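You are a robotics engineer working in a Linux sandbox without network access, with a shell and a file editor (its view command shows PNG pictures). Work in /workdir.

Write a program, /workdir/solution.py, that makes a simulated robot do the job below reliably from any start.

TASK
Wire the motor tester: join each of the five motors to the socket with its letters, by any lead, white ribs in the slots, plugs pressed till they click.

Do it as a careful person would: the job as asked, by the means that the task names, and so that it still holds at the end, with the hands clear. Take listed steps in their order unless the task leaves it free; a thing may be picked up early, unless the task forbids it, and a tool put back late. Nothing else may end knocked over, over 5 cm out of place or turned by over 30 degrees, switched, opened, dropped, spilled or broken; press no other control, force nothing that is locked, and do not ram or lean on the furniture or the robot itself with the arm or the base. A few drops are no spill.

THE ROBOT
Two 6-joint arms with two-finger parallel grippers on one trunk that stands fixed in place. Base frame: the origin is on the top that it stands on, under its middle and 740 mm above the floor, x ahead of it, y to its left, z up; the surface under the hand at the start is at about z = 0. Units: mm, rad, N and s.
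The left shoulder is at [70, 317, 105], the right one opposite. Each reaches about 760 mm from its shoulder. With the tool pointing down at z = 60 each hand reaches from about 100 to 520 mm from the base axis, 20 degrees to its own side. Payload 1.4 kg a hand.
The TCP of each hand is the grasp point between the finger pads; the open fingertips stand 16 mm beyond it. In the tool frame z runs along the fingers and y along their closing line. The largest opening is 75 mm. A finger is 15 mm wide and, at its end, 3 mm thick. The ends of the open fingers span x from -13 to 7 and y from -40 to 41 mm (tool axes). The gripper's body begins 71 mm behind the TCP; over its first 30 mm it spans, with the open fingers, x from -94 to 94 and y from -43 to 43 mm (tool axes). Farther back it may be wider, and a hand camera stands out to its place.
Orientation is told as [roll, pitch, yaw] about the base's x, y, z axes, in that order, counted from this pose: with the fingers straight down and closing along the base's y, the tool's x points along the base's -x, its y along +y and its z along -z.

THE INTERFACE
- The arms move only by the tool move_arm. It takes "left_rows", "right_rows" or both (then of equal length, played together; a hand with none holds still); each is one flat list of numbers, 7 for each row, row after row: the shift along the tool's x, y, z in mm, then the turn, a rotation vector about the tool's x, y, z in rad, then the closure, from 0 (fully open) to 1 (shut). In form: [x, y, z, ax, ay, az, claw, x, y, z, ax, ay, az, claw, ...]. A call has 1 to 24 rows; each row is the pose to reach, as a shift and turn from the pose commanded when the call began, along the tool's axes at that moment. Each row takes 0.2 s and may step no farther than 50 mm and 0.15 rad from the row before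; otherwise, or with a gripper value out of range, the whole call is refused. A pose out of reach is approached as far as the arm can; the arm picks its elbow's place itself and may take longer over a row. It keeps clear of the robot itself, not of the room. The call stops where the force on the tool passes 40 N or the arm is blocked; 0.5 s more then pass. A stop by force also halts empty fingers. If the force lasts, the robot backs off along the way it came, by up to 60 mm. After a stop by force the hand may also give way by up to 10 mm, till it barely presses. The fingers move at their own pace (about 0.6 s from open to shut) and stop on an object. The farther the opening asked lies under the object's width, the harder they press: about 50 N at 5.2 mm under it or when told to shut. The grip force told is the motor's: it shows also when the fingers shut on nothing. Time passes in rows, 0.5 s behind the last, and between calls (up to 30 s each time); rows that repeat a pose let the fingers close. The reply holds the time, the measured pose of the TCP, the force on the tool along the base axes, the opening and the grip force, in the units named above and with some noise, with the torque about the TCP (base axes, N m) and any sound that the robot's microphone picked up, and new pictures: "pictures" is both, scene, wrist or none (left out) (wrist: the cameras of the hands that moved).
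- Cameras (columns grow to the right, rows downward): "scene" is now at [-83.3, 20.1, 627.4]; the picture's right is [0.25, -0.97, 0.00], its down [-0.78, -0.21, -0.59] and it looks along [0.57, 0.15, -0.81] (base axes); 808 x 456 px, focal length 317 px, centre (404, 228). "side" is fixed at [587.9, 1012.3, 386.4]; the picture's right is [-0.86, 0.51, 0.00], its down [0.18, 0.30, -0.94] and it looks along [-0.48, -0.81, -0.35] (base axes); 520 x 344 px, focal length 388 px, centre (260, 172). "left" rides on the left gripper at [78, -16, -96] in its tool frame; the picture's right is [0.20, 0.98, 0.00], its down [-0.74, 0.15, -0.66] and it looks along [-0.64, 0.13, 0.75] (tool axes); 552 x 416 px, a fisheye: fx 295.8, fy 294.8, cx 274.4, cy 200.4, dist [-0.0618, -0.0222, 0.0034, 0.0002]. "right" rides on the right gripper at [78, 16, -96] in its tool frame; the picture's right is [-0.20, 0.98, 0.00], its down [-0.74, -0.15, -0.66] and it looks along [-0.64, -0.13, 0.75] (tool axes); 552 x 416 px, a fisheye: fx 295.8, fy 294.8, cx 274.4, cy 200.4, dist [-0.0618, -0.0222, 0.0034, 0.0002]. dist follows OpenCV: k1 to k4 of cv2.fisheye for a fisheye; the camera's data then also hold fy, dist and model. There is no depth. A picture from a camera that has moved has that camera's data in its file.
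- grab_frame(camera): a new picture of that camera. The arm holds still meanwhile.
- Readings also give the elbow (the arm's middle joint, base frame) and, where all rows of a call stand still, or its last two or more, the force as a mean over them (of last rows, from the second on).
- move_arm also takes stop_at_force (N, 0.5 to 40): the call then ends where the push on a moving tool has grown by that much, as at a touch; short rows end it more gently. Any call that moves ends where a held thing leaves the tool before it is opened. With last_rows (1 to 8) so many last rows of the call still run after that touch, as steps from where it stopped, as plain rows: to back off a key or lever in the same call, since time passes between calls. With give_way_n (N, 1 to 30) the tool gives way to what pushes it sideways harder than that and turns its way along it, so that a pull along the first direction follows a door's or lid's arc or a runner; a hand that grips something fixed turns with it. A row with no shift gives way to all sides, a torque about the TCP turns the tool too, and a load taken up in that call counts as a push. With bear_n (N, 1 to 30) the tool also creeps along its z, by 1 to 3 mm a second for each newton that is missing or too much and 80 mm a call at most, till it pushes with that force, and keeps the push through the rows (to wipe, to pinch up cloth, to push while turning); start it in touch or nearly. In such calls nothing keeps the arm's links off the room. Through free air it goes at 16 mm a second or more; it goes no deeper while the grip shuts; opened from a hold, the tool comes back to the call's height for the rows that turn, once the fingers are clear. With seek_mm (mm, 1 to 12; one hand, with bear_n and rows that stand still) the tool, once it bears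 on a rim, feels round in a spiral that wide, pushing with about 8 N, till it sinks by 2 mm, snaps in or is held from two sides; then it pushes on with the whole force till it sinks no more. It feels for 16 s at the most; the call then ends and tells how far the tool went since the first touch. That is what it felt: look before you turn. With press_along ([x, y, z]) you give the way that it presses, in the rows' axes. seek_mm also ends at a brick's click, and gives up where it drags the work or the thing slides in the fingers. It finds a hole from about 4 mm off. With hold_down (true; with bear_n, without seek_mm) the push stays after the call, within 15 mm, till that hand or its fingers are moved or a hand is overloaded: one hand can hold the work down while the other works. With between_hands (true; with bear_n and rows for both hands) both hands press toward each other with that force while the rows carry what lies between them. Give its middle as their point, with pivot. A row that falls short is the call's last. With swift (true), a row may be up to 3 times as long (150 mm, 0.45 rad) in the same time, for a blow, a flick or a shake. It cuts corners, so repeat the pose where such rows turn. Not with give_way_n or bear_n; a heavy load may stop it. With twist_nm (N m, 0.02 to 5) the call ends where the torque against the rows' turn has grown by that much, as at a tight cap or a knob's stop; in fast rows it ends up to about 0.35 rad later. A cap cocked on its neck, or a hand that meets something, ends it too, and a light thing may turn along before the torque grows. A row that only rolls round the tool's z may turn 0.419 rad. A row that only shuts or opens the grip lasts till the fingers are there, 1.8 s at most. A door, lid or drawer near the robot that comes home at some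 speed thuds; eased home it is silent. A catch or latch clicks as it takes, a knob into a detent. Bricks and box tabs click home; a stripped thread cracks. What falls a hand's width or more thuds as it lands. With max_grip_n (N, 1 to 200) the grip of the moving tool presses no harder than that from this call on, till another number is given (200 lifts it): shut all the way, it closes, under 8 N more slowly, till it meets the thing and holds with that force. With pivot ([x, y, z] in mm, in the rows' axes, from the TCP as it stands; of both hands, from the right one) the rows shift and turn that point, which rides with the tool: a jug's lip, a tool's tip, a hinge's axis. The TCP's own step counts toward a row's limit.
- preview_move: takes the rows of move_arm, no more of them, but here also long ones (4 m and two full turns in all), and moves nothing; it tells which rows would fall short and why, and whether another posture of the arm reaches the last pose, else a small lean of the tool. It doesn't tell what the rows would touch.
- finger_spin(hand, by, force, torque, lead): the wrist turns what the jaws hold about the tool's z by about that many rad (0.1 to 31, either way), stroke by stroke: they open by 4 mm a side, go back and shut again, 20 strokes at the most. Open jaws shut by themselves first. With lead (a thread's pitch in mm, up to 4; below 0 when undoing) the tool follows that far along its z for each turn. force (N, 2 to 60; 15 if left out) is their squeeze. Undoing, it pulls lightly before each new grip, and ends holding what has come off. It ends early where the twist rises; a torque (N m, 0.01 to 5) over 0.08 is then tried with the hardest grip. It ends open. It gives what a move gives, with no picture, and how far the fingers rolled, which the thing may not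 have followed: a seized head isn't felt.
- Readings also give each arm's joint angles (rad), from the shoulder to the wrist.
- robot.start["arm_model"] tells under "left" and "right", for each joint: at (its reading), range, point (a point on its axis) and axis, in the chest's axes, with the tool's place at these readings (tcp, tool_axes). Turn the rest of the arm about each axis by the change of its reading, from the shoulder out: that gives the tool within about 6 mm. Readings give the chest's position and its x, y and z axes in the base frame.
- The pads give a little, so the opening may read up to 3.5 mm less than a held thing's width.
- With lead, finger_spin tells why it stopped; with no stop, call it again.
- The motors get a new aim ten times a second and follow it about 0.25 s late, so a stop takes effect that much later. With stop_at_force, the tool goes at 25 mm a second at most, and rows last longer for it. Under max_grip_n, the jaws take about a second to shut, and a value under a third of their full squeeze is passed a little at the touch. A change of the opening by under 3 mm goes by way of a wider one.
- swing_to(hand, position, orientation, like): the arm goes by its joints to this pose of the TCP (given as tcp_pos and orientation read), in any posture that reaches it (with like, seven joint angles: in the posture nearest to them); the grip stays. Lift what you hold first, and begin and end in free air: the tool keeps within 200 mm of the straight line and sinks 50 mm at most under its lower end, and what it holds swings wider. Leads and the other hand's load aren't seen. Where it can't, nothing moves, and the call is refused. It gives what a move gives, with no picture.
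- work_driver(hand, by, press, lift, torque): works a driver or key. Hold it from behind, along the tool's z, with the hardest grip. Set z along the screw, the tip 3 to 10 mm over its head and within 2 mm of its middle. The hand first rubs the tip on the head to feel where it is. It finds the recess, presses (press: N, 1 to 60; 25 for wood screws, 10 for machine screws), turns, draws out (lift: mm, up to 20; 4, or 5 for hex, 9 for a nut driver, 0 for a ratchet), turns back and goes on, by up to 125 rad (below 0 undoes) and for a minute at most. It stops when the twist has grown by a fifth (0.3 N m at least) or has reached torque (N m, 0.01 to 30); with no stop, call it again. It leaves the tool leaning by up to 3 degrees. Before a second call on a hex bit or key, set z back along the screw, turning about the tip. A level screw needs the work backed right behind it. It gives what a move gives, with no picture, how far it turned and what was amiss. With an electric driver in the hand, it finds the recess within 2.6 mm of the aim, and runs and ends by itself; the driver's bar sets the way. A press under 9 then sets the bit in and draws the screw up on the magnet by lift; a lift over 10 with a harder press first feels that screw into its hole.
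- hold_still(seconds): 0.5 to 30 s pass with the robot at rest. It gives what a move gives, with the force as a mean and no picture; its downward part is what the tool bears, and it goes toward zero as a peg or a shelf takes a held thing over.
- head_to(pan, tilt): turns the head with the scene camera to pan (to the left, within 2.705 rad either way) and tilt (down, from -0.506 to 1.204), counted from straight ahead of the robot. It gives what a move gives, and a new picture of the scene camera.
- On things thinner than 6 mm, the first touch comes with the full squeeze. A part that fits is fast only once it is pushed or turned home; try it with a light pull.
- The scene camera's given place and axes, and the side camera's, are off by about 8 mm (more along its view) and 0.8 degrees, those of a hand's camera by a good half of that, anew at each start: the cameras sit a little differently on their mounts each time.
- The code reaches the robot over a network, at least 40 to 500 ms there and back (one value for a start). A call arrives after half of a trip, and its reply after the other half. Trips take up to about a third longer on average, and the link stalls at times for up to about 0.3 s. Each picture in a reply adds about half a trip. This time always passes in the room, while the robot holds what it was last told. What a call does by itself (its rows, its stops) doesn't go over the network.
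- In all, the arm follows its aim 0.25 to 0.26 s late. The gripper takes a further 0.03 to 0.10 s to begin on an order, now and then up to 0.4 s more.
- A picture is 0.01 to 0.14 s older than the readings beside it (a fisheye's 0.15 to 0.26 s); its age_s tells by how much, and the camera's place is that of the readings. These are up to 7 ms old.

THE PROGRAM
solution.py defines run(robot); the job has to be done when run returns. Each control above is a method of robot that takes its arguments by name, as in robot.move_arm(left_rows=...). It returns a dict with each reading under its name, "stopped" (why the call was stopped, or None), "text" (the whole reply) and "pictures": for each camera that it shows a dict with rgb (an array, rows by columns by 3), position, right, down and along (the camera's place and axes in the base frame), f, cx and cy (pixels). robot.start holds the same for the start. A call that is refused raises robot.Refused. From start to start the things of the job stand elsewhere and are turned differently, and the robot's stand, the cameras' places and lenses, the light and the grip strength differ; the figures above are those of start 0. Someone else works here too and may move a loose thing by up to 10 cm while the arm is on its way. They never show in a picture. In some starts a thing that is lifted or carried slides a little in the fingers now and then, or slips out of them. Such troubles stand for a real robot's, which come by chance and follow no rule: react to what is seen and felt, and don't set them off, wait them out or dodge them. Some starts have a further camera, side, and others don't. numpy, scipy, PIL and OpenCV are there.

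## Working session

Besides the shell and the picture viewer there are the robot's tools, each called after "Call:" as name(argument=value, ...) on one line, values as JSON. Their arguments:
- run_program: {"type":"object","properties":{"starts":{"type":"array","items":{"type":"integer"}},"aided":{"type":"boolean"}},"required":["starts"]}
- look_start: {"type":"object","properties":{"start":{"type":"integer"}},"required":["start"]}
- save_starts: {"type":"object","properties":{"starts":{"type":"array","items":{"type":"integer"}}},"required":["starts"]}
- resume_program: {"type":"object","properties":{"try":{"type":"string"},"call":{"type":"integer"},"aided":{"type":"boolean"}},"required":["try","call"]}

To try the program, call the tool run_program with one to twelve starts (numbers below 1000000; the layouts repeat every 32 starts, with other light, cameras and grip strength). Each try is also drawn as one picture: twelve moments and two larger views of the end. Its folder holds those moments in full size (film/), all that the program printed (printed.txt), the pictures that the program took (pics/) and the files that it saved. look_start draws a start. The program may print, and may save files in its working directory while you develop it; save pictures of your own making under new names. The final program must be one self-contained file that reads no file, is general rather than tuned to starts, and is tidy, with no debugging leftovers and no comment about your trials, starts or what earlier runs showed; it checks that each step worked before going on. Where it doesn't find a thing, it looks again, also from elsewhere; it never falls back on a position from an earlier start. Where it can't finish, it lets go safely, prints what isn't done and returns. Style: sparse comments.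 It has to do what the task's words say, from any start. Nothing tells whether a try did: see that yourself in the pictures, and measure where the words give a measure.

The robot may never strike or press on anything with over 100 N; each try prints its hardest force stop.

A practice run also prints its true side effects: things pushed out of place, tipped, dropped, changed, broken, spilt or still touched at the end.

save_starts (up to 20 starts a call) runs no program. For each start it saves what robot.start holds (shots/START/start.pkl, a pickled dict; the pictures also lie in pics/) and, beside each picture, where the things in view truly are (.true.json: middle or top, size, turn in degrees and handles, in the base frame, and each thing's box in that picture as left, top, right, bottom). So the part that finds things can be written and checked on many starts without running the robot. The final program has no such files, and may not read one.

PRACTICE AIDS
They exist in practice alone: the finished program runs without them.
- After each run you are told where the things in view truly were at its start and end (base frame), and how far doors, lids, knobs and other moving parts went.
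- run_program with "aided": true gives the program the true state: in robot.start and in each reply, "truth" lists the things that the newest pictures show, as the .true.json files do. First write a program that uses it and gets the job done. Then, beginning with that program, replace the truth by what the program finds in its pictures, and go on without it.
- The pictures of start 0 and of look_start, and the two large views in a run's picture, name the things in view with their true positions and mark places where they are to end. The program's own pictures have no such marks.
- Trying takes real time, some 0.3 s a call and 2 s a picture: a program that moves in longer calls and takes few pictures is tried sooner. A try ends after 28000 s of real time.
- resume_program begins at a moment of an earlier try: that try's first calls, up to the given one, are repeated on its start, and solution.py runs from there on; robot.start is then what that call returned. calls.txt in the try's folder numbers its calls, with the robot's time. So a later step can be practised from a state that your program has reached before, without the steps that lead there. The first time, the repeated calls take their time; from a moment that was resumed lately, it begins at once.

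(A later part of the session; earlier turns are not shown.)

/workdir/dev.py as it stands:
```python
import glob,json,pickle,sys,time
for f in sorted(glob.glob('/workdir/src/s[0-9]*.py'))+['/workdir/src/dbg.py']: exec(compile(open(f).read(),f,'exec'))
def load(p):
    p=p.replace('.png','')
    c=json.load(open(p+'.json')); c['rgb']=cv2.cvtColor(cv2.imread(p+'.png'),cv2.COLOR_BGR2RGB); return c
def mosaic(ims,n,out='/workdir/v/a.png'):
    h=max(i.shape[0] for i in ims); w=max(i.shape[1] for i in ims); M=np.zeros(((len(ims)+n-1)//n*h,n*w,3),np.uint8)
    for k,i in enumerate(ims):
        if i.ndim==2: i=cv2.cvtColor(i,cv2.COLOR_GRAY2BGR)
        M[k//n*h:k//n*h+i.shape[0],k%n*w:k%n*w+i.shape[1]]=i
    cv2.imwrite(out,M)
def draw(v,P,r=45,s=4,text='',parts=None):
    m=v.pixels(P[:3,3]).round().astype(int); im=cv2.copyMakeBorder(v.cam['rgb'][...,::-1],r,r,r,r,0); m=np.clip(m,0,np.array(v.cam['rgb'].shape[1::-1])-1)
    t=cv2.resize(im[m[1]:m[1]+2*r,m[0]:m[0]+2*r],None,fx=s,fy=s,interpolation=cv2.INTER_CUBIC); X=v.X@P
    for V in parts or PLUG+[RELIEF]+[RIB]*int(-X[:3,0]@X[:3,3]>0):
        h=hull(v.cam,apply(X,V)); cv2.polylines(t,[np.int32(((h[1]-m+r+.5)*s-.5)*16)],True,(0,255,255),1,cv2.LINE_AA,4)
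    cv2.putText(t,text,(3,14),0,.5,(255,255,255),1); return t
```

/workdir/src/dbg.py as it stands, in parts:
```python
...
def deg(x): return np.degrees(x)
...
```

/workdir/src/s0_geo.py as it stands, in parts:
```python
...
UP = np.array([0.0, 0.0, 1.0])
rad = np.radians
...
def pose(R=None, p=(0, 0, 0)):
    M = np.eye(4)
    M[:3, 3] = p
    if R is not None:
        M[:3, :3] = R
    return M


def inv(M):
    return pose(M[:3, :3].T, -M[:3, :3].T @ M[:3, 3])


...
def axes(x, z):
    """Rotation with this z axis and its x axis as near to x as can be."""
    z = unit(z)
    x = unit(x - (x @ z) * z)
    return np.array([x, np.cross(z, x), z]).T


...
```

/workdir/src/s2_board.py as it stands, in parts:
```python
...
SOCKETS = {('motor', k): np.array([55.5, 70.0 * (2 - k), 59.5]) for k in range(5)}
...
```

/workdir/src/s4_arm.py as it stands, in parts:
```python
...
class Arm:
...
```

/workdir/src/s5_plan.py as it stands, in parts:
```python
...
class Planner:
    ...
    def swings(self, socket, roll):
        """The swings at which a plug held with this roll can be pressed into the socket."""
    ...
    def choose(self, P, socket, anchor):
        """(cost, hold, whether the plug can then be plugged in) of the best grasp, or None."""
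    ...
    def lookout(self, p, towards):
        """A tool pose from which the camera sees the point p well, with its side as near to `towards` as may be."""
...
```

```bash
        """Turn the lightly held plug against a wall of the box until it suits the socket."""
        arm, swings = self.arm, self.plan.swings(socket, hold.roll)
        for push in (3.0, 4.0, 5.5):
            if not swings or fits(hold.swing, swings):
                break
            goal = middle_swing(swings)
            pivot = self.plan.pivot(hold, goal, arm.tool[:3, 3], socket, anchor)
            if pivot is None:
                break
            _, poses, inward = pivot
            dbg('  pivot', round(pivot[0], 2), poses[0][:3, 3], inward, 'goal', round(deg(goal)), deg(np.array(swings))[[0, -1]])
            start = shifted(poses[0], -7 * inward)
            outside = abs(arm.tool[1, 3]) > 135 and arm.tool[1, 3] * inward[1] < 0
            arm.travel(start, 85 if outside and abs(arm.tool[0, 3] - start[0, 3]) < 90 else CARRY_HEIGHT - 20 * outside)
            arm.go([poses[0]] + poses, step=5, turn=0.08, forces=[0 * inward] + [push * inward] * len(poses), rest=1)
            dbg('  wall', (arm.tool - poses[-1])[:3, 3], deg(rotvec(poses[-1][:3, :3].T @ arm.tool[:3, :3])), truth(self, colour))
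            away = shifted(poses[-1], -7 * inward)
            arm.go([poses[-1], away, arm.eased(shifted(away, 45 * UP))], step=[8, 8, 20], look=True)
            turned = [hold.swung(goal + (hold.swing - goal) * t) for t in (-0.15, 0, 0.2, 0.5, 0.8)]
            hold = self.see_hold(colour, [Hold(h.middle + [d, 0, 0], h.swing, h.roll) for h in turned for d in (0, -4, 4)])
        return hold, swings

    def lay_down(self, colour, hold, anchor):
        arm = self.arm
        G = self.plan.resting_place(hold, anchor, [p for c, places in self.sightings.items() if c != colour for p in places[:2]])
        if G is None:
            raise Failed('no place to lay the plug')
        dbg('  lay', G[:3, 3], G[:3, 0])
        arm.travel(shifted(G, 10 * UP), CARRY_HEIGHT if support(np.linspace(G[:3, 3], arm.tool[:3, 3], 12)).max() > 9 else 60)
        arm.go([G], step=6)
        self.let_go()
        self.sightings[colour].insert(0, apply(G, hold.middle))

    def let_go(self):
        arm = self.arm
        arm.grip(max(arm.width, 16) + 10, max_grip_n=FIRM_GRIP)
        G = arm.tool
        arm.go([shifted(G, 25 * UP), arm.eased(shifted(G, 70 * UP))], step=[12, 25])

    def press_in(self, colour, hold, socket, swings):
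        """Line the nose up with the socket along the camera's line of sight, and press till it clicks."""
        arm, rim = self.arm, SOCKETS[socket]

        def tool_at(depth, sight=UP):
            swing = np.clip(hold.swing, min(swings), max(swings))
            R = SOCKET_AXES @ Hold(hold.middle, swing, hold.roll).pose[:3, :3].T
            return pose(R, rim - sight * depth / sight[2] - R @ hold.nose)

        def measure():
            self.view(held=True)
            guesses = [Hold(hold.middle + d, hold.swing + s, hold.roll)
                       for d, s in (([0, 0, 0], 0), ([4, 0, 0], 0.2), ([-4, 0, 0], -0.2), ([0, 0, 4], 0))]
            return self.see_hold(colour, guesses)
        sight = unit(tool_at(0)[:3, :3] @ (arm.calibration.mount[:3, 3] - hold.nose))
        arm.travel(tool_at(-16, sight), CARRY_HEIGHT, look=True, max_grip_n=FIRM_GRIP)
        for attempt in range(4):
            hold = measure()
            if min(abs(hold.swing - s) for s in swings) > rad(10):
                raise Failed('the plug has turned in the fingers')
            for _ in range(3):
                arm.go([arm.tool @ inv(self.seen_tool) @ tool_at(-4, sight)], step=6, look=True)
                hold = measure()
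                eye = (self.seen_tool @ arm.calibration.mount)[:3, 3]
                d = apply(self.seen_tool, hold.nose) - eye
                miss = eye + d * (rim[2] - eye[2]) / d[2] - rim
                dbg('  miss', miss, 'nose', eye + d - rim)
                if norm(miss) < 1.3:
                    break
            local, arm.sounds = arm.tool @ inv(self.seen_tool), arm.sounds.replace('snap', '')
            entry = tool_at(1.5, sight)
            poses = [local @ G for G in (entry, tool_at(4), tool_at(6), tool_at(9), tool_at(10))]
            arm.go(poses, step=4, forces=np.outer([0, 1.5, 6, 11, 15], -UP), rest=1)
            if 'snap' not in arm.sounds:
                arm.go(poses[-1:], step=4, forces=[-21 * UP], rest=1)
            dbg('  pressed', arm.sounds, apply(inv(local) @ arm.tool, hold.nose) - rim, arm.reply['left_contact_force'], truth(self, colour))
            if 'snap' in arm.sounds:
                self.seated[socket] = colour
                arm.go([arm.tool], forces=[-3 * UP], step=8)
                return self.let_go()
            arm.go([arm.tool, local @ tool_at(-6), local @ tool_at(-14, sight)], step=8, look=True)
        raise Failed('the plug does not click')

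    def plug_in(self, colour, socket):
        """Seat a loose plug of this colour in the socket."""
        for attempt in range(7):
            anchor = next((SOCKETS[s] for s, c in self.seated.items() if c == colour), None)
            hold = None
            dbg('==', colour, socket, attempt, 't', self.arm.reply['clock'])
            try:
                options = [(self.plan.choose(P, socket, anchor), P) for P in self.find(colour, anchor)]
                options = [(o[0] - abs(P[0, 3]) / 300, o[1], o[2], P) for o, P in options if o]
                if not options:
                    raise Failed('the plug is out of reach')
                cost, planned, usable, P = min(options, key=lambda o: o[0])
                dbg('  grasp', round(cost, 2), round(deg(planned.swing)), planned.roll, usable)
                hold = self.pick(colour, P, planned, LIGHT_GRIP)
                if usable:
                    hold, swings = self.stand_up(colour, hold, socket, anchor)
                    if swings and fits(hold.swing, swings):
                        return self.press_in(colour, hold, socket, swings)
                self.lay_down(colour, hold, anchor)
            except (Failed, Blocked) as trouble:
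                print(f'{self.names[socket]}, {colour} lead: {trouble}')
                self.recover(colour, hold, anchor)
        raise Failed(f'the {colour} lead could not be plugged in at {self.names[socket]}')

    def recover(self, colour, hold, anchor):
        """Put down what is in the hand, and get clear."""
        try:
            if hold is not None and 10 < self.arm.width < 17.5:
                self.arm.go([self.arm.eased(shifted(self.arm.tool, 25 * UP))], step=10)
                return self.lay_down(colour, hold, anchor)
        except (Failed, Blocked):
            pass
        try:
            self.let_go()
        except Blocked:
            pass

    def wire(self):
        pairs = {name: [s for s in SOCKETS if self.names[s] == name] for name in NAMES}
        pairs = sorted(pairs.values(), key=lambda pair: -sum(SOCKETS[s][1] for s in pair))
        places = {colour: np.median(seen[:4] or [np.zeros(3)], 0) for colour, seen in self.sightings.items()}
        cost = [[sum(norm(SOCKETS[s] - p) ** 2 for s in pair) for p in places.values()] for pair in pairs]
        colours = [list(places)[j] for j in linear_sum_assignment(cost)[1]]
        dbg(self.sightings, colours)
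        for k in (2, 1, 3, 0, 4):
            for socket in sorted(pairs[k], key=lambda s: -norm(SOCKETS[s] - places[colours[k]])):
                try:
                    self.plug_in(colours[k], socket)
                except Failed as trouble:
                    print(trouble)

    def park(self):
        self.arm.travel(self.arm.eased(pose(leaning([-1, -1], 0), (-40, 290, 240))), 240)


def run(robot):
    try:
        job = Wiring(robot)
    except (Failed, Blocked) as trouble:
        return print('Nothing is wired:', trouble)
    job.wire()
    job.park()
    finish(job)  # dbg
EOF
python - <<'EOF'
s=open('/workdir/src/s3_plug.py').read()
s=s.replace("def fit_fingers(cam, rgb, X, width):","def fit_fingers(cam, rgb, X, width, bench):").replace("    image, bench = rgb.astype(np.float32), bench_colour(rgb)\n","    image = rgb.astype(np.float32)\n")
open('/workdir/src/s3_plug.py','w').write(s)
EOF
cat > src/dbg.py <<'EOF'
import pickle as _pickle, time as _time
np.set_printoptions(suppress=True,precision=1,linewidth=250)
_log=[]; _snaps=[]
def dbg(*a):
    open('log.txt','a').write(' '.join(str(x) for x in a)+'\n')
def deg(x): return np.degrees(x)
def truth(job,col):
    B=inv(job.arm.calibration.board)
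    return ' '.join(f"<{apply(B,t['centre']).round()} y{t['yaw']:.0f} t{t['tilt']}>" for t in job.arm.reply.get('truth',[]) if t['name']==col+' lead plug')
def draw(v,P,r=45,s=3,text='',parts=None):
    m=v.pixels(P[:3,3]).round().astype(int); im=cv2.copyMakeBorder(np.ascontiguousarray(v.cam['rgb'][...,::-1]),r,r,r,r,0); m=np.clip(m,0,np.array(v.cam['rgb'].shape[1::-1])-1)
    t=cv2.resize(im[m[1]:m[1]+2*r,m[0]:m[0]+2*r],None,fx=s,fy=s,interpolation=cv2.INTER_CUBIC); X=v.X@P; t=(255*(t/255.)**.75).astype(np.uint8)
    for V in parts or PLUG+[RELIEF]+[RIB]*int(-X[:3,0]@X[:3,3]>0):
        h=hull(v.cam,apply(X,V)); cv2.polylines(t,[np.int32(((h[1]-m+r+.5)*s-.5)*16)],True,(0,255,255),1,cv2.LINE_AA,4)
    cv2.putText(t,text,(3,14),0,.45,(255,255,255),1); return t
def snap(v,P,text):
    n=len(_snaps); _snaps.append(n); cv2.imwrite(f'snap{n:03d}.jpg',draw(v,P,s=2,text=f'{n} {text}')); dbg('      snap',n)
    _log.append((text,{k:x for k,x in v.cam.items() if k!='rgb'},cv2.imencode('.png',v.cam['rgb'])[1],v.C,v.bench,v.hidden,P))
def finish(job):
    _pickle.dump(_log,open('views.pkl','wb')); print('seated',len(job.seated),'t',job.arm.reply['clock'])
    job.robot.grab_frame(camera='scene')
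    try: job.robot.grab_frame(camera='side')
    except Exception: pass
EOF
./b.sh </dev/null; python -c "
import ast;ast.parse(open('/workdir/solution.py').read())"; wc solution.py
```

```text
 1347  9103 68599 solution.py
```

```bash
cd /workdir; cat >> dev.py <<'EOF'
def dbg(*a): print(*a)
class Fake:
    class Refused(Exception): pass
    def __init__(s,k): s.start=pickle.load(open(f'/workdir/shots/{k}/start.pkl','rb'))
    def swing_to(s,**a): return s.start
def fake(k):
    B=pickle.load(open('/workdir/boards.pkl','rb'))[k]; B=B[-1] if isinstance(B,tuple) else B
    arm=Arm(Fake(k),B); return arm,Planner(arm,{}),B
def true_plugs(k,B):
    out={}
    for f in glob.glob(f'/workdir/shots/{k}/pics/*.true.json'):
        for t in json.load(open(f))['things']:
            if t['name'].endswith('lead plug'):
                y=rad(t['yaw']); out[(t['name'].split()[0],tuple(t['centre']))]=inv(B)@pose(axes(UP,[np.sin(y),-np.cos(y),0]),np.array(t['centre'])+[0,0,.3])
    return out
EOF
cat > t10.py <<'EOF'
from dev import *
for k in range(int(sys.argv[1]),32,2):
    arm,pl,B=fake(k); t=time.time(); o=[]
    for (c,cen),P in sorted(true_plugs(k,B).items(),key=lambda a:a[0]):
        r=pl.choose(P,('motor',2),None); lk=pl.lookout(P[:3,3],np.array([0,-np.sign(P[1,3]),0]))
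        if r is None or r[0]>1.6 or lk is None: o.append(f"{c}{cen[:2]}:{r and (round(float(r[0]),1),round(deg(r[1].swing)),r[1].roll,r[2])}{'NOLOOK' if lk is None else ''}")
    sw=[]
    for s in SOCKETS:
        a=[pl.swings(s,r) for r in range(4)]
        sw.append(''.join(str(r) for r in range(4) if a[r])+(f"[{deg(min(a[0])):.0f},{deg(max(a[0])):.0f}]" if a[0] and (len(a[0])<9) else ''))
    print(k,B[:2,3].round(),' '.join(sw),o,round(time.time()-t))
EOF
python t10.py 0 > /tmp/a & python t10.py 1 > /tmp/b; wait; cat /tmp/a /tmp/b | sort -n
```

```text
0 [306. 272.] 013[-4,24] 013 013 013 013[-4,24] 013 013 013 013 013 ['orange(380.0, 18.0):(1.9, 85, 0, True)', 'yellow(103.0, 132.0):(1.7, 80, 0, True)'] 4
1 [304. 258.] 013 013 013 013[-4,24] 013[-4,24] 013 013[-20,8] 013 013 013 ['green(404.0, 522.0):(1.8, 80, 0, True)', 'orange(358.0, -12.0):(1.8, 80, 0, True)'] 4
2 [296. 160.] 013 013 013[-4,24] 013[-4,24] 03[4,24] 013 013 013 0123 023 ['green(438.0, 411.0):(2.1, 80, 0, True)', 'green(478.0, 395.0):(2.5, 85, 0, True)', 'orange(276.0, -81.0):(2.2, 95, 0, True)', 'orange(316.0, -62.0):(2.2, 95, 0, True)', 'yellow(161.0, -19.0):(1.6, 80, 0, True)'] 4
3 [248. 287.] 013 013 013 013 013 013[-24,4] 013[-24,-12] 013[-24,-8] 013 0123 ['orange(317.0, -7.0):(2.0, 85, 0, True)', 'orange(356.0, 14.0):(2.2, 90, 0, True)', 'yellow(62.0, 49.0):NoneNOLOOK', 'yellow(105.0, 43.0):(1.9, 85, 0, True)'] 4
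4 [244. 261.] 013 013 013 013 013 013[-24,-8] 013[-24,-16] 013[-24,0] 0123 0123 ['green(379.0, 525.0):(2.1, 80, 0, True)', 'green(423.0, 518.0):(2.6, 85, 0, True)', 'yellow(74.0, 42.0):None', 'yellow(113.0, 22.0):(2.2, 80, 0, True)'] 4
5 [251. 335.] 013 013 013 013 013 0123 013[-24,4] 013[-24,-8] 013[-24,-4] 013 ['green(323.0, 582.0):(1.8, 80, 0, True)', 'green(366.0, 575.0):(2.0, 85, 0, True)', 'yellow(58.0, 172.0):(2.0, 75, 0, True)'] 4
6 [299. 330.] 013[-4,24] 013 013 013 013 013 013 013[-20,8] 013 013 ['green(419.0, 561.0):(2.1, 90, 0, True)', 'green(462.0, 552.0):(3.2, 100, 0, True)'] 4
7 [249. 311.] 013 013 013 013 013 0123 013[-24,-4] 013[-24,-12] 013[-24,0] 0123 [] 4
8 [300. 272.] 013 013 013 013 013[-4,24] 013 013[-20,8] 013 013 013 ['green(416.0, 512.0):(1.6, 75, 0, True)', 'orange(353.0, 34.0):(1.7, 80, 0, True)', 'yellow(73.0, 136.0):(1.7, 80, 0, True)'] 4
9 [294. 278.] 013 013 013 013 013[-4,24] 013 013[-24,4] 013 013 013 ['green(406.0, 530.0):(2.0, 85, 0, True)', 'orange(364.0, 45.0):(1.7, 80, 0, True)', 'orange(408.0, 42.0):(2.0, 85, 0, True)', 'yellow(83.0, 127.0):(2.2, 95, 0, True)'] 5
10 [317. 218.] 013[-4,24] 013 013[-4,24] 013[-4,24] 013[0,24] 013 013 013 013 013 ['yellow(85.0, 42.0):None'] 5
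11 [292. 292.] 013 013 013 013 013[-4,24] 013 013[-24,4] 013 013 013 ['green(343.0, 561.0):(1.9, 85, 0, True)', 'green(382.0, 539.0):(2.0, 85, 0, True)', 'orange(372.0, 25.0):(2.0, 85, 0, True)', 'orange(415.0, 36.0):(2.2, 90, 0, True)'] 4
12 [294. 266.] 013 013 013 013 013[-4,24] 013 013[-24,4] 013 013 013 ['green(403.0, 524.0):(1.8, 80, 0, True)'] 4
13 [302. 274.] 013 013 013 013 013[-4,24] 013 013[-20,8] 013 013 013 ['green(449.0, 529.0):(1.6, 70, 0, True)', 'orange(397.0, 29.0):(1.8, 80, 0, True)', 'yellow(71.0, 134.0):(2.8, 90, 0, True)'] 4
14 [251. 225.] 013 013 013 013 013 013[-24,-12] 013[-24,-4] 013 0123 023 ['orange(325.0, -11.0):(1.9, 85, 0, True)', 'orange(365.0, 7.0):(2.3, 95, 0, True)', 'yellow(122.0, -53.0):(1.7, 80, 0, True)', 'yellow(166.0, -53.0):(1.7, 80, 0, True)'] 4
15 [243. 221.] 013 013 013 013 013 013[-24,-12] 013[-24,-4] 013 0123 023 ['orange(229.0, -19.0):(1.7, 80, 0, True)', 'orange(268.0, 1.0):(1.7, 80, 0, True)', 'yellow(137.0, -70.0):(1.9, 85, 0, True)', 'yellow(178.0, -53.0):(1.7, 80, 0, True)'] 4
16 [318. 260.] 013[-4,24] 013[-4,24] 013[-4,24] 013[-4,24] 013[0,24] 013 013 013 013 013 ['orange(325.0, 26.0):(1.7, 80, 0, True)'] 4
17 [292. 260.] 013 013 013 013 013[-4,24] 013 013[-24,4] 013 013 013 ['green(431.0, 511.0):(1.6, 75, 0, True)', 'orange(321.0, 4.0):(1.9, 85, 0, True)', 'orange(355.0, 32.0):(1.9, 85, 0, True)', 'yellow(60.0, 135.0):(2.7, 95, 0, True)'] 4
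18 [292. 254.] 013 013 013 013 013[-4,24] 013 013[-24,4] 013 013 0123 ['green(415.0, 525.0):(2.1, 85, 0, True)', 'green(457.0, 512.0):(2.7, 90, 0, True)', 'orange(270.0, -7.0):(1.7, 80, 0, True)', 'orange(308.0, 15.0):(1.9, 85, 0, True)', 'yellow(79.0, 66.0):(3.1, 95, 0, True)'] 4
19 [300. 258.] 013 013 013 013 013[-4,24] 013 013[-20,8] 013 013 013 ['green(360.0, 512.0):(1.7, 80, 0, True)', 'green(401.0, 497.0):(1.8, 80, 0, True)', 'yellow(65.0, 122.0):(2.9, 105, 0, True)'] 4
20 [310. 272.] 013[-4,24] 013 013 013[-4,24] 013[-4,24] 013 013 013 013 013 ['yellow(80.0, 97.0):(2.2, 90, 0, True)'] 4
21 [298. 278.] 013 013 013 013 013[-4,24] 013 013[-20,8] 013 013 013 ['green(454.0, 498.0):(2.3, 85, 0, True)', 'green(498.0, 501.0):(3.2, 100, 0, True)', 'yellow(64.0, 113.0):(3.2, 110, 0, True)'] 4
22 [298. 280.] 013 013 013 013 013[-4,24] 013 013[-20,8] 013 013 013 ['green(457.0, 496.0):(2.5, 85, 0, True)', 'green(501.0, 498.0):(3.2, 100, 0, True)', 'orange(335.0, 6.0):(1.7, 80, 0, True)'] 4
23 [304. 274.] 013 013 013 013 013[-4,24] 013 013[-20,8] 013 013 013 ['green(405.0, 529.0):(2.0, 85, 0, True)', 'green(445.0, 511.0):(2.7, 90, 0, True)'] 4
24 [302. 268.] 013 013 013 013 013[-4,24] 013 013[-20,8] 013 013 013 ['green(352.0, 551.0):(1.8, 80, 0, True)', 'green(394.0, 538.0):(2.0, 85, 0, True)', 'orange(330.0, 30.0):(1.7, 80, 0, True)', 'orange(373.0, 38.0):(1.9, 85, 0, True)', 'yellow(131.0, 83.0):(2.0, 90, 0, True)'] 4
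25 [296. 264.] 013 013 013 013 013[-4,24] 013 013[-20,8] 013 013 013 ['orange(312.0, 2.0):(1.7, 80, 0, True)', 'orange(356.0, 1.0):(1.9, 85, 0, True)', 'yellow(57.0, 84.0):None', 'yellow(101.0, 79.0):(1.9, 85, 0, True)'] 4
26 [301. 234.] 013 013 013 013[-4,24] 013[-4,24] 013[-20,8] 013 013 013 0123 ['green(397.0, 491.0):(1.8, 80, 0, True)'] 3
27 [312. 284.] 013[-4,24] 013 013 013[-4,24] 013[-4,24] 013 013 013 013 013 ['green(460.0, 534.0):(1.7, 75, 0, True)', 'orange(413.0, 27.0):(1.8, 80, 0, True)', 'yellow(79.0, 88.0):(2.6, 95, 0, True)'] 4
28 [299. 224.] 013 013 013 013[-4,24] 013[0,24] 013[-20,8] 013 013 013 0123 [] 4
29 [296. 266.] 013 013 013 013 013[-4,24] 013 013[-20,8] 013 013 013 ['green(397.0, 500.0):(1.8, 80, 0, True)', 'orange(396.0, 13.0):(2.0, 85, 0, True)'] 4
30 [293. 320.] 013[-4,24] 013 013 013 013 013 013 013[-24,4] 013 013 ['green(367.0, 539.0):(1.7, 80, 0, True)', 'yellow(145.0, 107.0):(1.8, 85, 0, True)'] 3
31 [296. 278.] 013 013 013 013 013[-4,24] 013 013[-20,8] 013 013 013 ['orange(368.0, 13.0):(2.1, 90, 0, True)', 'orange(409.0, 29.0):(2.2, 90, 0, True)', 'yellow(134.0, 56.0):(1.9, 85, 0, True)'] 4
```

```bash
cd /workdir && ls && wc -l src/*.py && cat b.sh
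```

```text
b.sh
ba.pkl
ba.py
ba2.pkl
ba2.py
boards.pkl
dev.py
fitfinger.py
fitplug.py
mk.sh
obs.pkl
pics
runs
shots
show.py
solution.py
src
start0
t1.py
t10.py
t2.py
t3.py
t4.py
t5.py
t6.py
t7.py
t8.py
t9.py
util.py
v
    46 src/arm0.py
    33 src/base0.py
   181 src/board.py
    23 src/dbg.py
    40 src/exp0.py
    52 src/geo.py
     2 src/k0.py
   114 src/s0_geo.py
    92 src/s1_vis.py
   147 src/s2_board.py
   205 src/s3_plug.py
   231 src/s4_arm.py
   198 src/s5_plan.py
   337 src/s6_job.py
   104 src/vis.py
    22 src/x0.py
    53 src/x1.py
    26 src/x2.py
    11 src/x3.py
    41 src/x4.py
  1958 total
#!/bin/bash
# dev build: parts + debug helpers + stdin
cd /workdir; cat src/s[0-9]*.py src/dbg.py - > solution.py
```

```bash
cd /workdir && cat src/s0_geo.py src/s1_vis.py src/s2_board.py
```

```text
"""Wires the motor tester with the left arm.

Each plug is picked up where it lies, stood upright between the fingers against the end of the socket box,
and pressed into its socket under the hand camera. All poses are in the tester's frame (mm, rad).
"""
import cv2
import numpy as np
from scipy.optimize import linear_sum_assignment
from scipy.spatial.transform import Rotation

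UP = np.array([0.0, 0.0, 1.0])
rad = np.radians
norm = np.linalg.norm


# ---------------------------------------------------------------- geometry
def rot(v):
    return cv2.Rodrigues(np.asarray(v, float))[0]


def rotvec(R):
    return Rotation.from_matrix(R).as_rotvec()


def pose(R=None, p=(0, 0, 0)):
    M = np.eye(4)
    M[:3, 3] = p
    if R is not None:
        M[:3, :3] = R
    return M


def inv(M):
    return pose(M[:3, :3].T, -M[:3, :3].T @ M[:3, 3])


def apply(M, P):
    return np.asarray(P, float) @ M[:3, :3].T + M[:3, 3]


def twist(x):
    return pose(rot(x[3:6]), x[:3])


def untwist(M):
    return np.r_[M[:3, 3], rotvec(M[:3, :3])]


def shifted(M, d):
    return pose(M[:3, :3], M[:3, 3] + d)


def unit(v):
    return np.asarray(v, float) / (norm(v) + 1e-12)


def from_segment(p, a, b):
    return norm(p - a - np.clip((p - a) @ (b - a) / ((b - a) @ (b - a)), 0, 1) * (b - a))


def heading(angle):
    return np.array([np.cos(angle), np.sin(angle), 0.0])


def axes(x, z):
    """Rotation with this z axis and its x axis as near to x as can be."""
    z = unit(z)
    x = unit(x - (x @ z) * z)
    return np.array([x, np.cross(z, x), z]).T


def leaning(towards, lean):
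    """Tool pointing down with the camera on this side; a positive lean swings the fingertips that way."""
    h = unit([towards[0], towards[1], 0.0])
    return axes(UP * np.sin(lean) + h * np.cos(lean), h * np.sin(lean) - UP * np.cos(lean))


def camera_pose(cam):
    return pose(axes(np.array(cam['right'], float), cam['along']), cam['position'])


def project(cam, P):
    P = np.asarray(P, float)
    if 'dist' not in cam:
        return P[..., :2] / np.maximum(P[..., 2:], 1e-3) * cam['f'] + [cam['cx'], cam['cy']]
    r = np.hypot(P[..., 0], P[..., 1]) + 1e-9
    t = np.minimum(np.arctan2(r, P[..., 2]), 1.5)
    d = t * np.polyval([*cam['dist'][::-1], 1], t * t) / r
    return np.stack([cam['f'] * d * P[..., 0] + cam['cx'], cam['fy'] * d * P[..., 1] + cam['cy']], -1)


def ray(cam, U):
    U = np.asarray(U, float)
    x, y = (U[..., 0] - cam['cx']) / cam['f'], (U[..., 1] - cam['cy']) / cam.get('fy', cam['f'])
    d = np.hypot(x, y) + 1e-9
    t = np.arctan(d)
    if 'dist' in cam:
        for _ in range(10):
            t = d / np.polyval([*cam['dist'][::-1], 1], np.minimum(t * t, 2.2))
    return np.stack([np.sin(t) * x / d, np.sin(t) * y / d, np.cos(t)], -1)


def gauss_newton(residual, x, robust=0, scale=1.0, rounds=4):
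    """Least squares; the first `robust` residuals get Cauchy weights. Gives x, the residuals and the weighted Jacobian."""
    x = np.array(x, float)
    for _ in range(rounds):
        r = residual(x)
        w = np.ones(len(r))
        w[:robust] = (1 + (r[:robust] / scale) ** 2) ** -0.5
        J = np.array([(residual(x + 1e-5 * e) - r) / 1e-5 for e in np.eye(len(x))]).T * w[:, None]
        x -= np.linalg.solve(J.T @ J + 1e-9 * np.eye(len(x)), J.T @ (r * w))
    return x, residual(x), J


# ---------------------------------------------------------------- outlines
HUES = {'red': (0.80, 0.28), 'orange': (0.56, -0.42), 'yellow': (0.04, -0.66), 'green': (-0.58, -0.26), 'blue': (-0.48, 0.86)}

def chroma(rgb):
    v = np.log(np.maximum(rgb, 0) + 8.0)
    return np.stack([v[..., 0] - v[..., 1], v[..., 2] - v[..., 1]], -1)

def bench_colour(rgb):
    small = rgb[::4, ::4].astype(np.float32)
    hsv = cv2.cvtColor(small / 255, cv2.COLOR_RGB2HSV)
    m = (hsv[..., 0] > 22) & (hsv[..., 0] < 55) & (hsv[..., 1] > 0.28) & (hsv[..., 1] < 0.62) & (hsv[..., 2] > 0.4)
    return np.median(small[m], 0) if m.sum() > 300 else None

def likeness(rgb, colour, bench):
    """0..1: how much each pixel looks like a plug of this colour."""
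    d = chroma(rgb) - chroma(bench)
    goal = np.array(HUES[colour])
    grey = -chroma(bench) * 0.65
    a, b = d - grey, goal - grey
    if colour == 'yellow':
        a, b = d, goal
    along = a @ b / (b @ b)
    across = np.abs(a @ np.array([-b[1], b[0]])) / (b @ b)
    start = {'yellow': 0.28, 'orange': 0.5}.get(colour, 0.3)
    fan = 0.3 if colour in ('red', 'orange') else 0.45
    like = np.clip((along - start) / 0.2, 0, 1) * np.clip((fan - across / np.maximum(along, 0.5)) / 0.1 + 0.5, 0, 1)
    return like * np.clip(np.ptp(rgb, axis=-1) / (0.035 * bench[0]) - 1, 0, 1)

def sample(image, U):
    U = U.astype(np.float32)
    flat = U.reshape(len(U), -1, 2)
    out = cv2.remap(image, flat[..., 0], flat[..., 1], cv2.INTER_LINEAR, borderMode=cv2.BORDER_REPLICATE)
    return out.reshape(U.shape[:-1] + image.shape[2:])

def hull(cam, P):
    U = project(cam, P)
    i = cv2.convexHull(U.astype(np.float32), returnPoints=False).ravel()
    e = np.roll(U[i], -1, 0) - U[i]
    length = norm(e, axis=1) + 1e-9
    return i, U[i], np.c_[e[:, 1], -e[:, 0]] / length[:, None], length

def outside(h, U):
    """Signed distance in pixels from a convex outline."""
    return (U @ h[2].T - (h[1] * h[2]).sum(1)).max(-1)

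def outline(cam, X, parts, hidden=(), step=2.0):
    """Points (part's frame) on the joint outline of convex parts, and their outward normals in the picture."""
    hulls = [hull(cam, apply(X, V)) for V in parts]
    points, normals = [np.zeros((0, 3))], [np.zeros((0, 2))]
    for k, (V, (i, _, n, length)) in enumerate(zip(parts, hulls)):
        for a, b, nn, l in zip(V[i], V[np.roll(i, -1)], n, length):
            if l < 3:
                continue
            m = max(1, int((l - 2) / step))
            t = (1 + (l - 2) * (np.arange(m) + 0.5) / m) / l
            P = a + t[:, None] * (b - a)
            U = project(cam, apply(X, P))
            keep = np.ones(m, bool)
            for j, h in enumerate(hulls):
                if j != k:
                    keep &= outside(h, U + nn * 1.5) > 0.8
            for h in hidden:
                keep &= outside(h, U - nn) > 0.5
            points.append(P[keep])
            normals.append(np.tile(nn, (keep.sum(), 1)))
    return np.concatenate(points), np.concatenate(normals)

def find_edges(image, like, U, N, reach):
    """Offsets along N at which `like` falls off, refined on the colours; and the strength of each."""
    t = np.arange(-reach - 2, reach + 2.01, 0.5)
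    L = sample(like, U[:, None] + t[:, None] * N[:, None])
    S = np.cumsum(np.pad(L, ((0, 0), (1, 0))), 1)
    k = np.arange(4, len(t) - 4)
    fall = ((S[:, k] - S[:, k - 4]) - (S[:, k + 5] - S[:, k + 1])) / 4
    best = np.argmax(fall - 0.15 * (t[k] / reach) ** 2, 1)
    at, strength = t[k][best], fall[np.arange(len(U)), best]
    s = np.arange(-2, 2.01, 0.5)
    for _ in range(2):
        I = sample(image, U[:, None] + (at[:, None] + s)[..., None] * N[:, None])
        inner, outer = I[:, :2].mean(1), I[:, -2:].mean(1)
        d = inner - outer
        mix = ((I - outer[:, None]) * d[:, None]).sum(-1) / ((d * d).sum(-1)[:, None] + 1)
        at = at + np.clip(np.clip(mix[:, 1:-1], -0.1, 1.1).sum(1) * 0.5 - 1.75, -0.7, 0.7)
    return at, strength

def block(x, y, z, bevel=0.0):
    P = [[a, b, c] for c in z for a, b in
         [(x[0] + bevel, y[0]), (x[1] - bevel, y[0]), (x[1], y[0] + bevel), (x[1], y[1] - bevel),
          (x[1] - bevel, y[1]), (x[0] + bevel, y[1]), (x[0], y[1] - bevel), (x[0], y[0] + bevel)]]
    return np.array(P, float)


# ---------------------------------------------------------------- the tester
GLYPHS = {
    'X': (0.92, [[(0, 0), (.23, 0), (.92, 1), (.69, 1)], [(0, 1), (.23, 1), (.92, 0), (.69, 0)]]),
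    'Y': (0.92, [[(0, 1), (.23, 1), (.46, .58), (.69, 1), (.92, 1), (.56, .42), (.56, 0), (.36, 0), (.36, .42)]]),
    'E': (0.80, [[(0, 0), (.8, 0), (.8, .165), (.2, .165), (.2, .425), (.74, .425), (.74, .585), (.2, .585),
                  (.2, .835), (.78, .835), (.78, 1), (0, 1)]]),
    'Z': (0.82, [[(0, 0), (.82, 0), (.82, .165), (.24, .165), (.78, .85), (.78, 1), (.04, 1), (.04, .835),
                  (.54, .835), (0, .15)]]),
    'L': (0.76, [[(0, 0), (.76, 0), (.76, .165), (.2, .165), (.2, 1), (0, 1)]]),
    'R': (0.92, [[(0, 0), (.2, 0), (.2, .38), (.45, .38), (.68, 0), (.92, 0), (.65, .42), (.8, .52), (.86, .7),
                  (.8, .88), (.68, .97), (.5, 1), (0, 1), (0, .84), (.52, .84), (.62, .79), (.65, .69), (.62, .59),
                  (.52, .54), (.2, .54), (.2, .84), (0, .84)]])}
NAMES = ('X', 'Y', 'ZL', 'ZR', 'E')
SOCKETS = {('motor', k): np.array([55.5, 70.0 * (2 - k), 59.5]) for k in range(5)}
SOCKETS.update({('box', k): np.array([-55.0, 50.0 * (2 - k), 41.8]) for k in range(5)})
FLAT = np.array([[0, -1.0, 0], [-1.0, 0, 0]])
UPRIGHT = np.array([[0, -1.0, 0], [0, 0, -1.0]])
LABELS = {'motor': (17.0, 70, 4.0, FLAT, (30, 22), 17.5, 180, 1.5), 'box': (-85.2, 50, 31.1, FLAT, (30.4, 20.2), 16.1, 60, 2.5),
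          'face': (42.3, 70, 27.0, UPRIGHT, (30, 23), 19.0, 230, 0)}
PX = 2
SOLIDS = np.array([[(-117.5, -180, -9), (113, 180, 4)], [(-101.5, -132.5, 0), (-34.5, 132.5, 31)]]
                  + [[(40, y - 22, 0), (84, y + 22, 49)] for y in range(-140, 141, 70)]
                  + [[(84, y - 4, 22), (106, y + 4, 31)] for y in range(-140, 141, 70)]
                  + [[p - (6.8, 9.3, 11), p + (6.8, 9.3, 0)] for p in SOCKETS.values()], float)


def support(P):
    """Height of the bench, plate, box or motor under each point."""
    over = ((P[:, None, :2] > SOLIDS[:7, 0, :2]) & (P[:, None, :2] < SOLIDS[:7, 1, :2])).all(-1)
    return (over * SOLIDS[:7, 1, 2]).max(1)


def stencil(width, height, shapes):
    """Grey picture, PX pixels to the mm, of (polygon in mm, grey) shapes."""
    W, H = round(width * PX), round(height * PX)
    im = np.zeros((H * 8, W * 8), np.uint8)
    for polygon, grey in shapes:
        cv2.fillPoly(im, [np.int32(np.round(np.array(polygon) * [8 * PX, -8 * PX] + [W * 4 - 0.5, H * 4 - 0.5]))], grey)
    return cv2.GaussianBlur(cv2.resize(im, (W, H), interpolation=cv2.INTER_AREA).astype(np.float32), (0, 0), 0.8)

def oblong(w, h, y=0.0): return [(-w / 2, y - h / 2), (w / 2, y - h / 2), (w / 2, y + h / 2), (-w / 2, y + h / 2)]

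def label(text, w, h, size, ground, margin):
    shapes = [(oblong(99, 99), ground), (oblong(w, h), 230)]
    x = -(sum(GLYPHS[c][0] + 0.13 for c in text) - 0.13) / 2
    for c in text:
        shapes += [((np.array(p) + [x, -0.5]) * size, 40) for p in GLYPHS[c][1]]
        x += GLYPHS[c][0] + 0.13
    return stencil(w + 2 * margin, h + 2 * margin, shapes)

def label_mark(row, k, name):
    """(place, axes, stencil, least score, weight) of a label; without a name, a blend of all that it may bear."""
    x, pitch, z, plane, (w, h), size, ground, margin = LABELS[row]
    pictures = [label(n, w, h, {'ZL': 14.7, 'ZR': 13.3}.get(n, size), ground, margin) for n in ([name] if name else NAMES)]
    return np.array([x, pitch * (2 - k), z]), plane, np.mean(pictures, 0), 0.66 if name else 0.55, 1.0 if plane is FLAT else 0.5


def landmarks(names):
    """Everything on the tester that is tracked; `names` holds the letters that are known, by socket."""
    marks = [label_mark(row, k, names.get((row, k))) for row in ('motor', 'box') for k in range(5)]
    marks += [label_mark('face', k, names['motor', k]) for k in range(5) if names]
    rim = stencil(21, 16, [(oblong(99, 99), 70), (oblong(18.6, 13.6), 220), (oblong(14, 9.4), 130), (oblong(4, 3, -5.4), 140)])
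    return marks + [(p, FLAT, rim, 0.6, 0.5) for p in SOCKETS.values()]


def unwarp(cam, image, X, centre, axes, W, H, px=PX):
    a, b = (np.arange(W) - (W - 1) / 2) / px, (np.arange(H) - (H - 1) / 2) / px
    U = project(cam, apply(X, centre + a[None, :, None] * axes[0] + b[:, None, None] * axes[1])).astype(np.float32)
    return cv2.remap(image, U[..., 0], U[..., 1], cv2.INTER_LINEAR)

def search_board(cam, marks, centre=(300.0, 270.0), span=(140, 220)):
    grey = cv2.cvtColor(cam['rgb'], cv2.COLOR_RGB2GRAY).astype(np.float32)
    best = (0.0, None)
    stencils = [cv2.GaussianBlur(cv2.resize(m[2], None, fx=0.25, fy=0.25, interpolation=cv2.INTER_AREA), (0, 0), 0.6) for m in marks[:10]]
    for yaw in np.radians(np.arange(-20, 21, 2.0)):
        B = pose(rot([0, 0, yaw]), [*centre, 0])
        votes = 0
        for m, t in zip(marks, stencils):
            seen = unwarp(cam, grey, inv(camera_pose(cam)) @ B, m[0], FLAT, span[1] + t.shape[1], span[0] + t.shape[0], 0.5)
            score = np.nan_to_num(cv2.matchTemplate(seen + 0.01, t, cv2.TM_CCOEFF_NORMED))
            votes = votes + np.maximum(cv2.dilate(score, np.ones((3, 3))) - 0.45, 0)
        _, top, _, (x, y) = cv2.minMaxLoc(cv2.GaussianBlur(votes, (0, 0), 0.8))
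        if top > best[0]:
            best = top, B @ pose(p=np.array([x - span[1] / 2, y - span[0] / 2]) * 2 @ FLAT)
    return best

def match_mark(cam, grey, X, mark, reach):
    """Score and pixel of the best match within `reach` mm of where the pose X puts the mark."""
    centre, axes, t = mark[:3]
    P = apply(X, centre)
    u, slant = project(cam, P), -(X[:3, :3] @ np.cross(axes[1], axes[0])) @ P / norm(P)
    margin = 8 - 2 * reach if reach > 4 else 8
    if slant < 0.15 or P[2] < 20 or min(*u, *(grey.shape[::-1] - u)) < margin:
        return 0.0, None
    k = int(reach * PX)
    seen = unwarp(cam, grey, X, centre, axes, t.shape[1] + 2 * k, t.shape[0] + 2 * k)
    size = norm(project(cam, apply(X, centre + axes)) - u, axis=1)
    blur = np.clip(0.7 * PX / size - 0.5, 0.01, 5)
    r = cv2.matchTemplate(seen + 0.01, cv2.GaussianBlur(t, (0, 0), blur[0], sigmaY=blur[1]), cv2.TM_CCOEFF_NORMED)
    _, score, _, (x, y) = cv2.minMaxLoc(np.nan_to_num(r))
    if not (0 < x < 2 * k and 0 < y < 2 * k):
        return 0.0, None
    dx = (r[y, x - 1] - r[y, x + 1]) / (2 * (r[y, x - 1] + r[y, x + 1] - 2 * score) - 1e-9)
    dy = (r[y - 1, x] - r[y + 1, x]) / (2 * (r[y - 1, x] + r[y + 1, x] - 2 * score) - 1e-9)
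    return score, project(cam, apply(X, centre + np.array([x + dx - k, y + dy - k]) / PX @ axes))

def track_board(cam, X, marks, reach, doubt):
    """The tester's pose in the camera's frame, starting from X, which may be off by `doubt` (mm, rad).

    Gives the pose, its information matrix and the number of marks that agree; None if it isn't seen.
    """
    grey = cv2.cvtColor(cam['rgb'], cv2.COLOR_RGB2GRAY).astype(np.float32)
    x, spread = np.zeros(6), np.repeat(doubt, 3)
    for r in ([reach] if reach > 5 else []) + [4, 2]:
        Y = twist(x) @ X
        found = [(m, match_mark(cam, grey, Y, m, r)) for m in (marks[:10] if r > 9 else marks)]
        found = [(m[0], u, m[4] * min(1, (s - m[3]) / 0.15 + 0.3)) for m, (s, u) in found if s > m[3]]
        if len(found) < 2:
            return None
        P, U, W = (np.array(v) for v in zip(*found))
        if r > 5:
            D = U - project(cam, apply(Y, P))
            near = norm(D[:, None] - D, axis=-1) < 4 + 0.35 * r
            P, U, W = (v[near[np.argmax(near @ W)]] for v in (P, U, W))

        def residual(x):
            return np.r_[((project(cam, apply(twist(x) @ X, P)) - U) * W[:, None]).ravel() / 0.2, x / spread]
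        for scale in (30, 6, 2):
            x, res, J = gauss_newton(residual, x, 2 * len(P), scale, 2)
    agree = (norm(res[:-6].reshape(-1, 2), axis=1) * 0.2 / W < 1.0).sum()
    return (twist(x) @ X, J[:-6].T @ J[:-6], agree) if agree >= (4 if reach > 9 else 2) else None



def read_names(views):
    """The letters at each socket, from (picture, the tester's pose in it) pairs; None unless they are plain to see."""
    names = {}
    greys = [(cam, cv2.cvtColor(cam['rgb'], cv2.COLOR_RGB2GRAY).astype(np.float32), X) for cam, X in views]
    for row in ('motor', 'box'):
        marks = [label_mark(row, k, name) for k in range(5) for name in NAMES]
        scores = np.array([[match_mark(*view, m, 3)[0] for m in marks] for view in greys]).reshape(-1, 5, 5)
        order = linear_sum_assignment((scores ** 3).sum(0), maximize=True)[1]
        if not len(scores) or np.sort(scores.max(0)[range(5), order])[1] < 0.78:
            return None
        names.update({(row, k): NAMES[j] for k, j in enumerate(order)})
    return names
```

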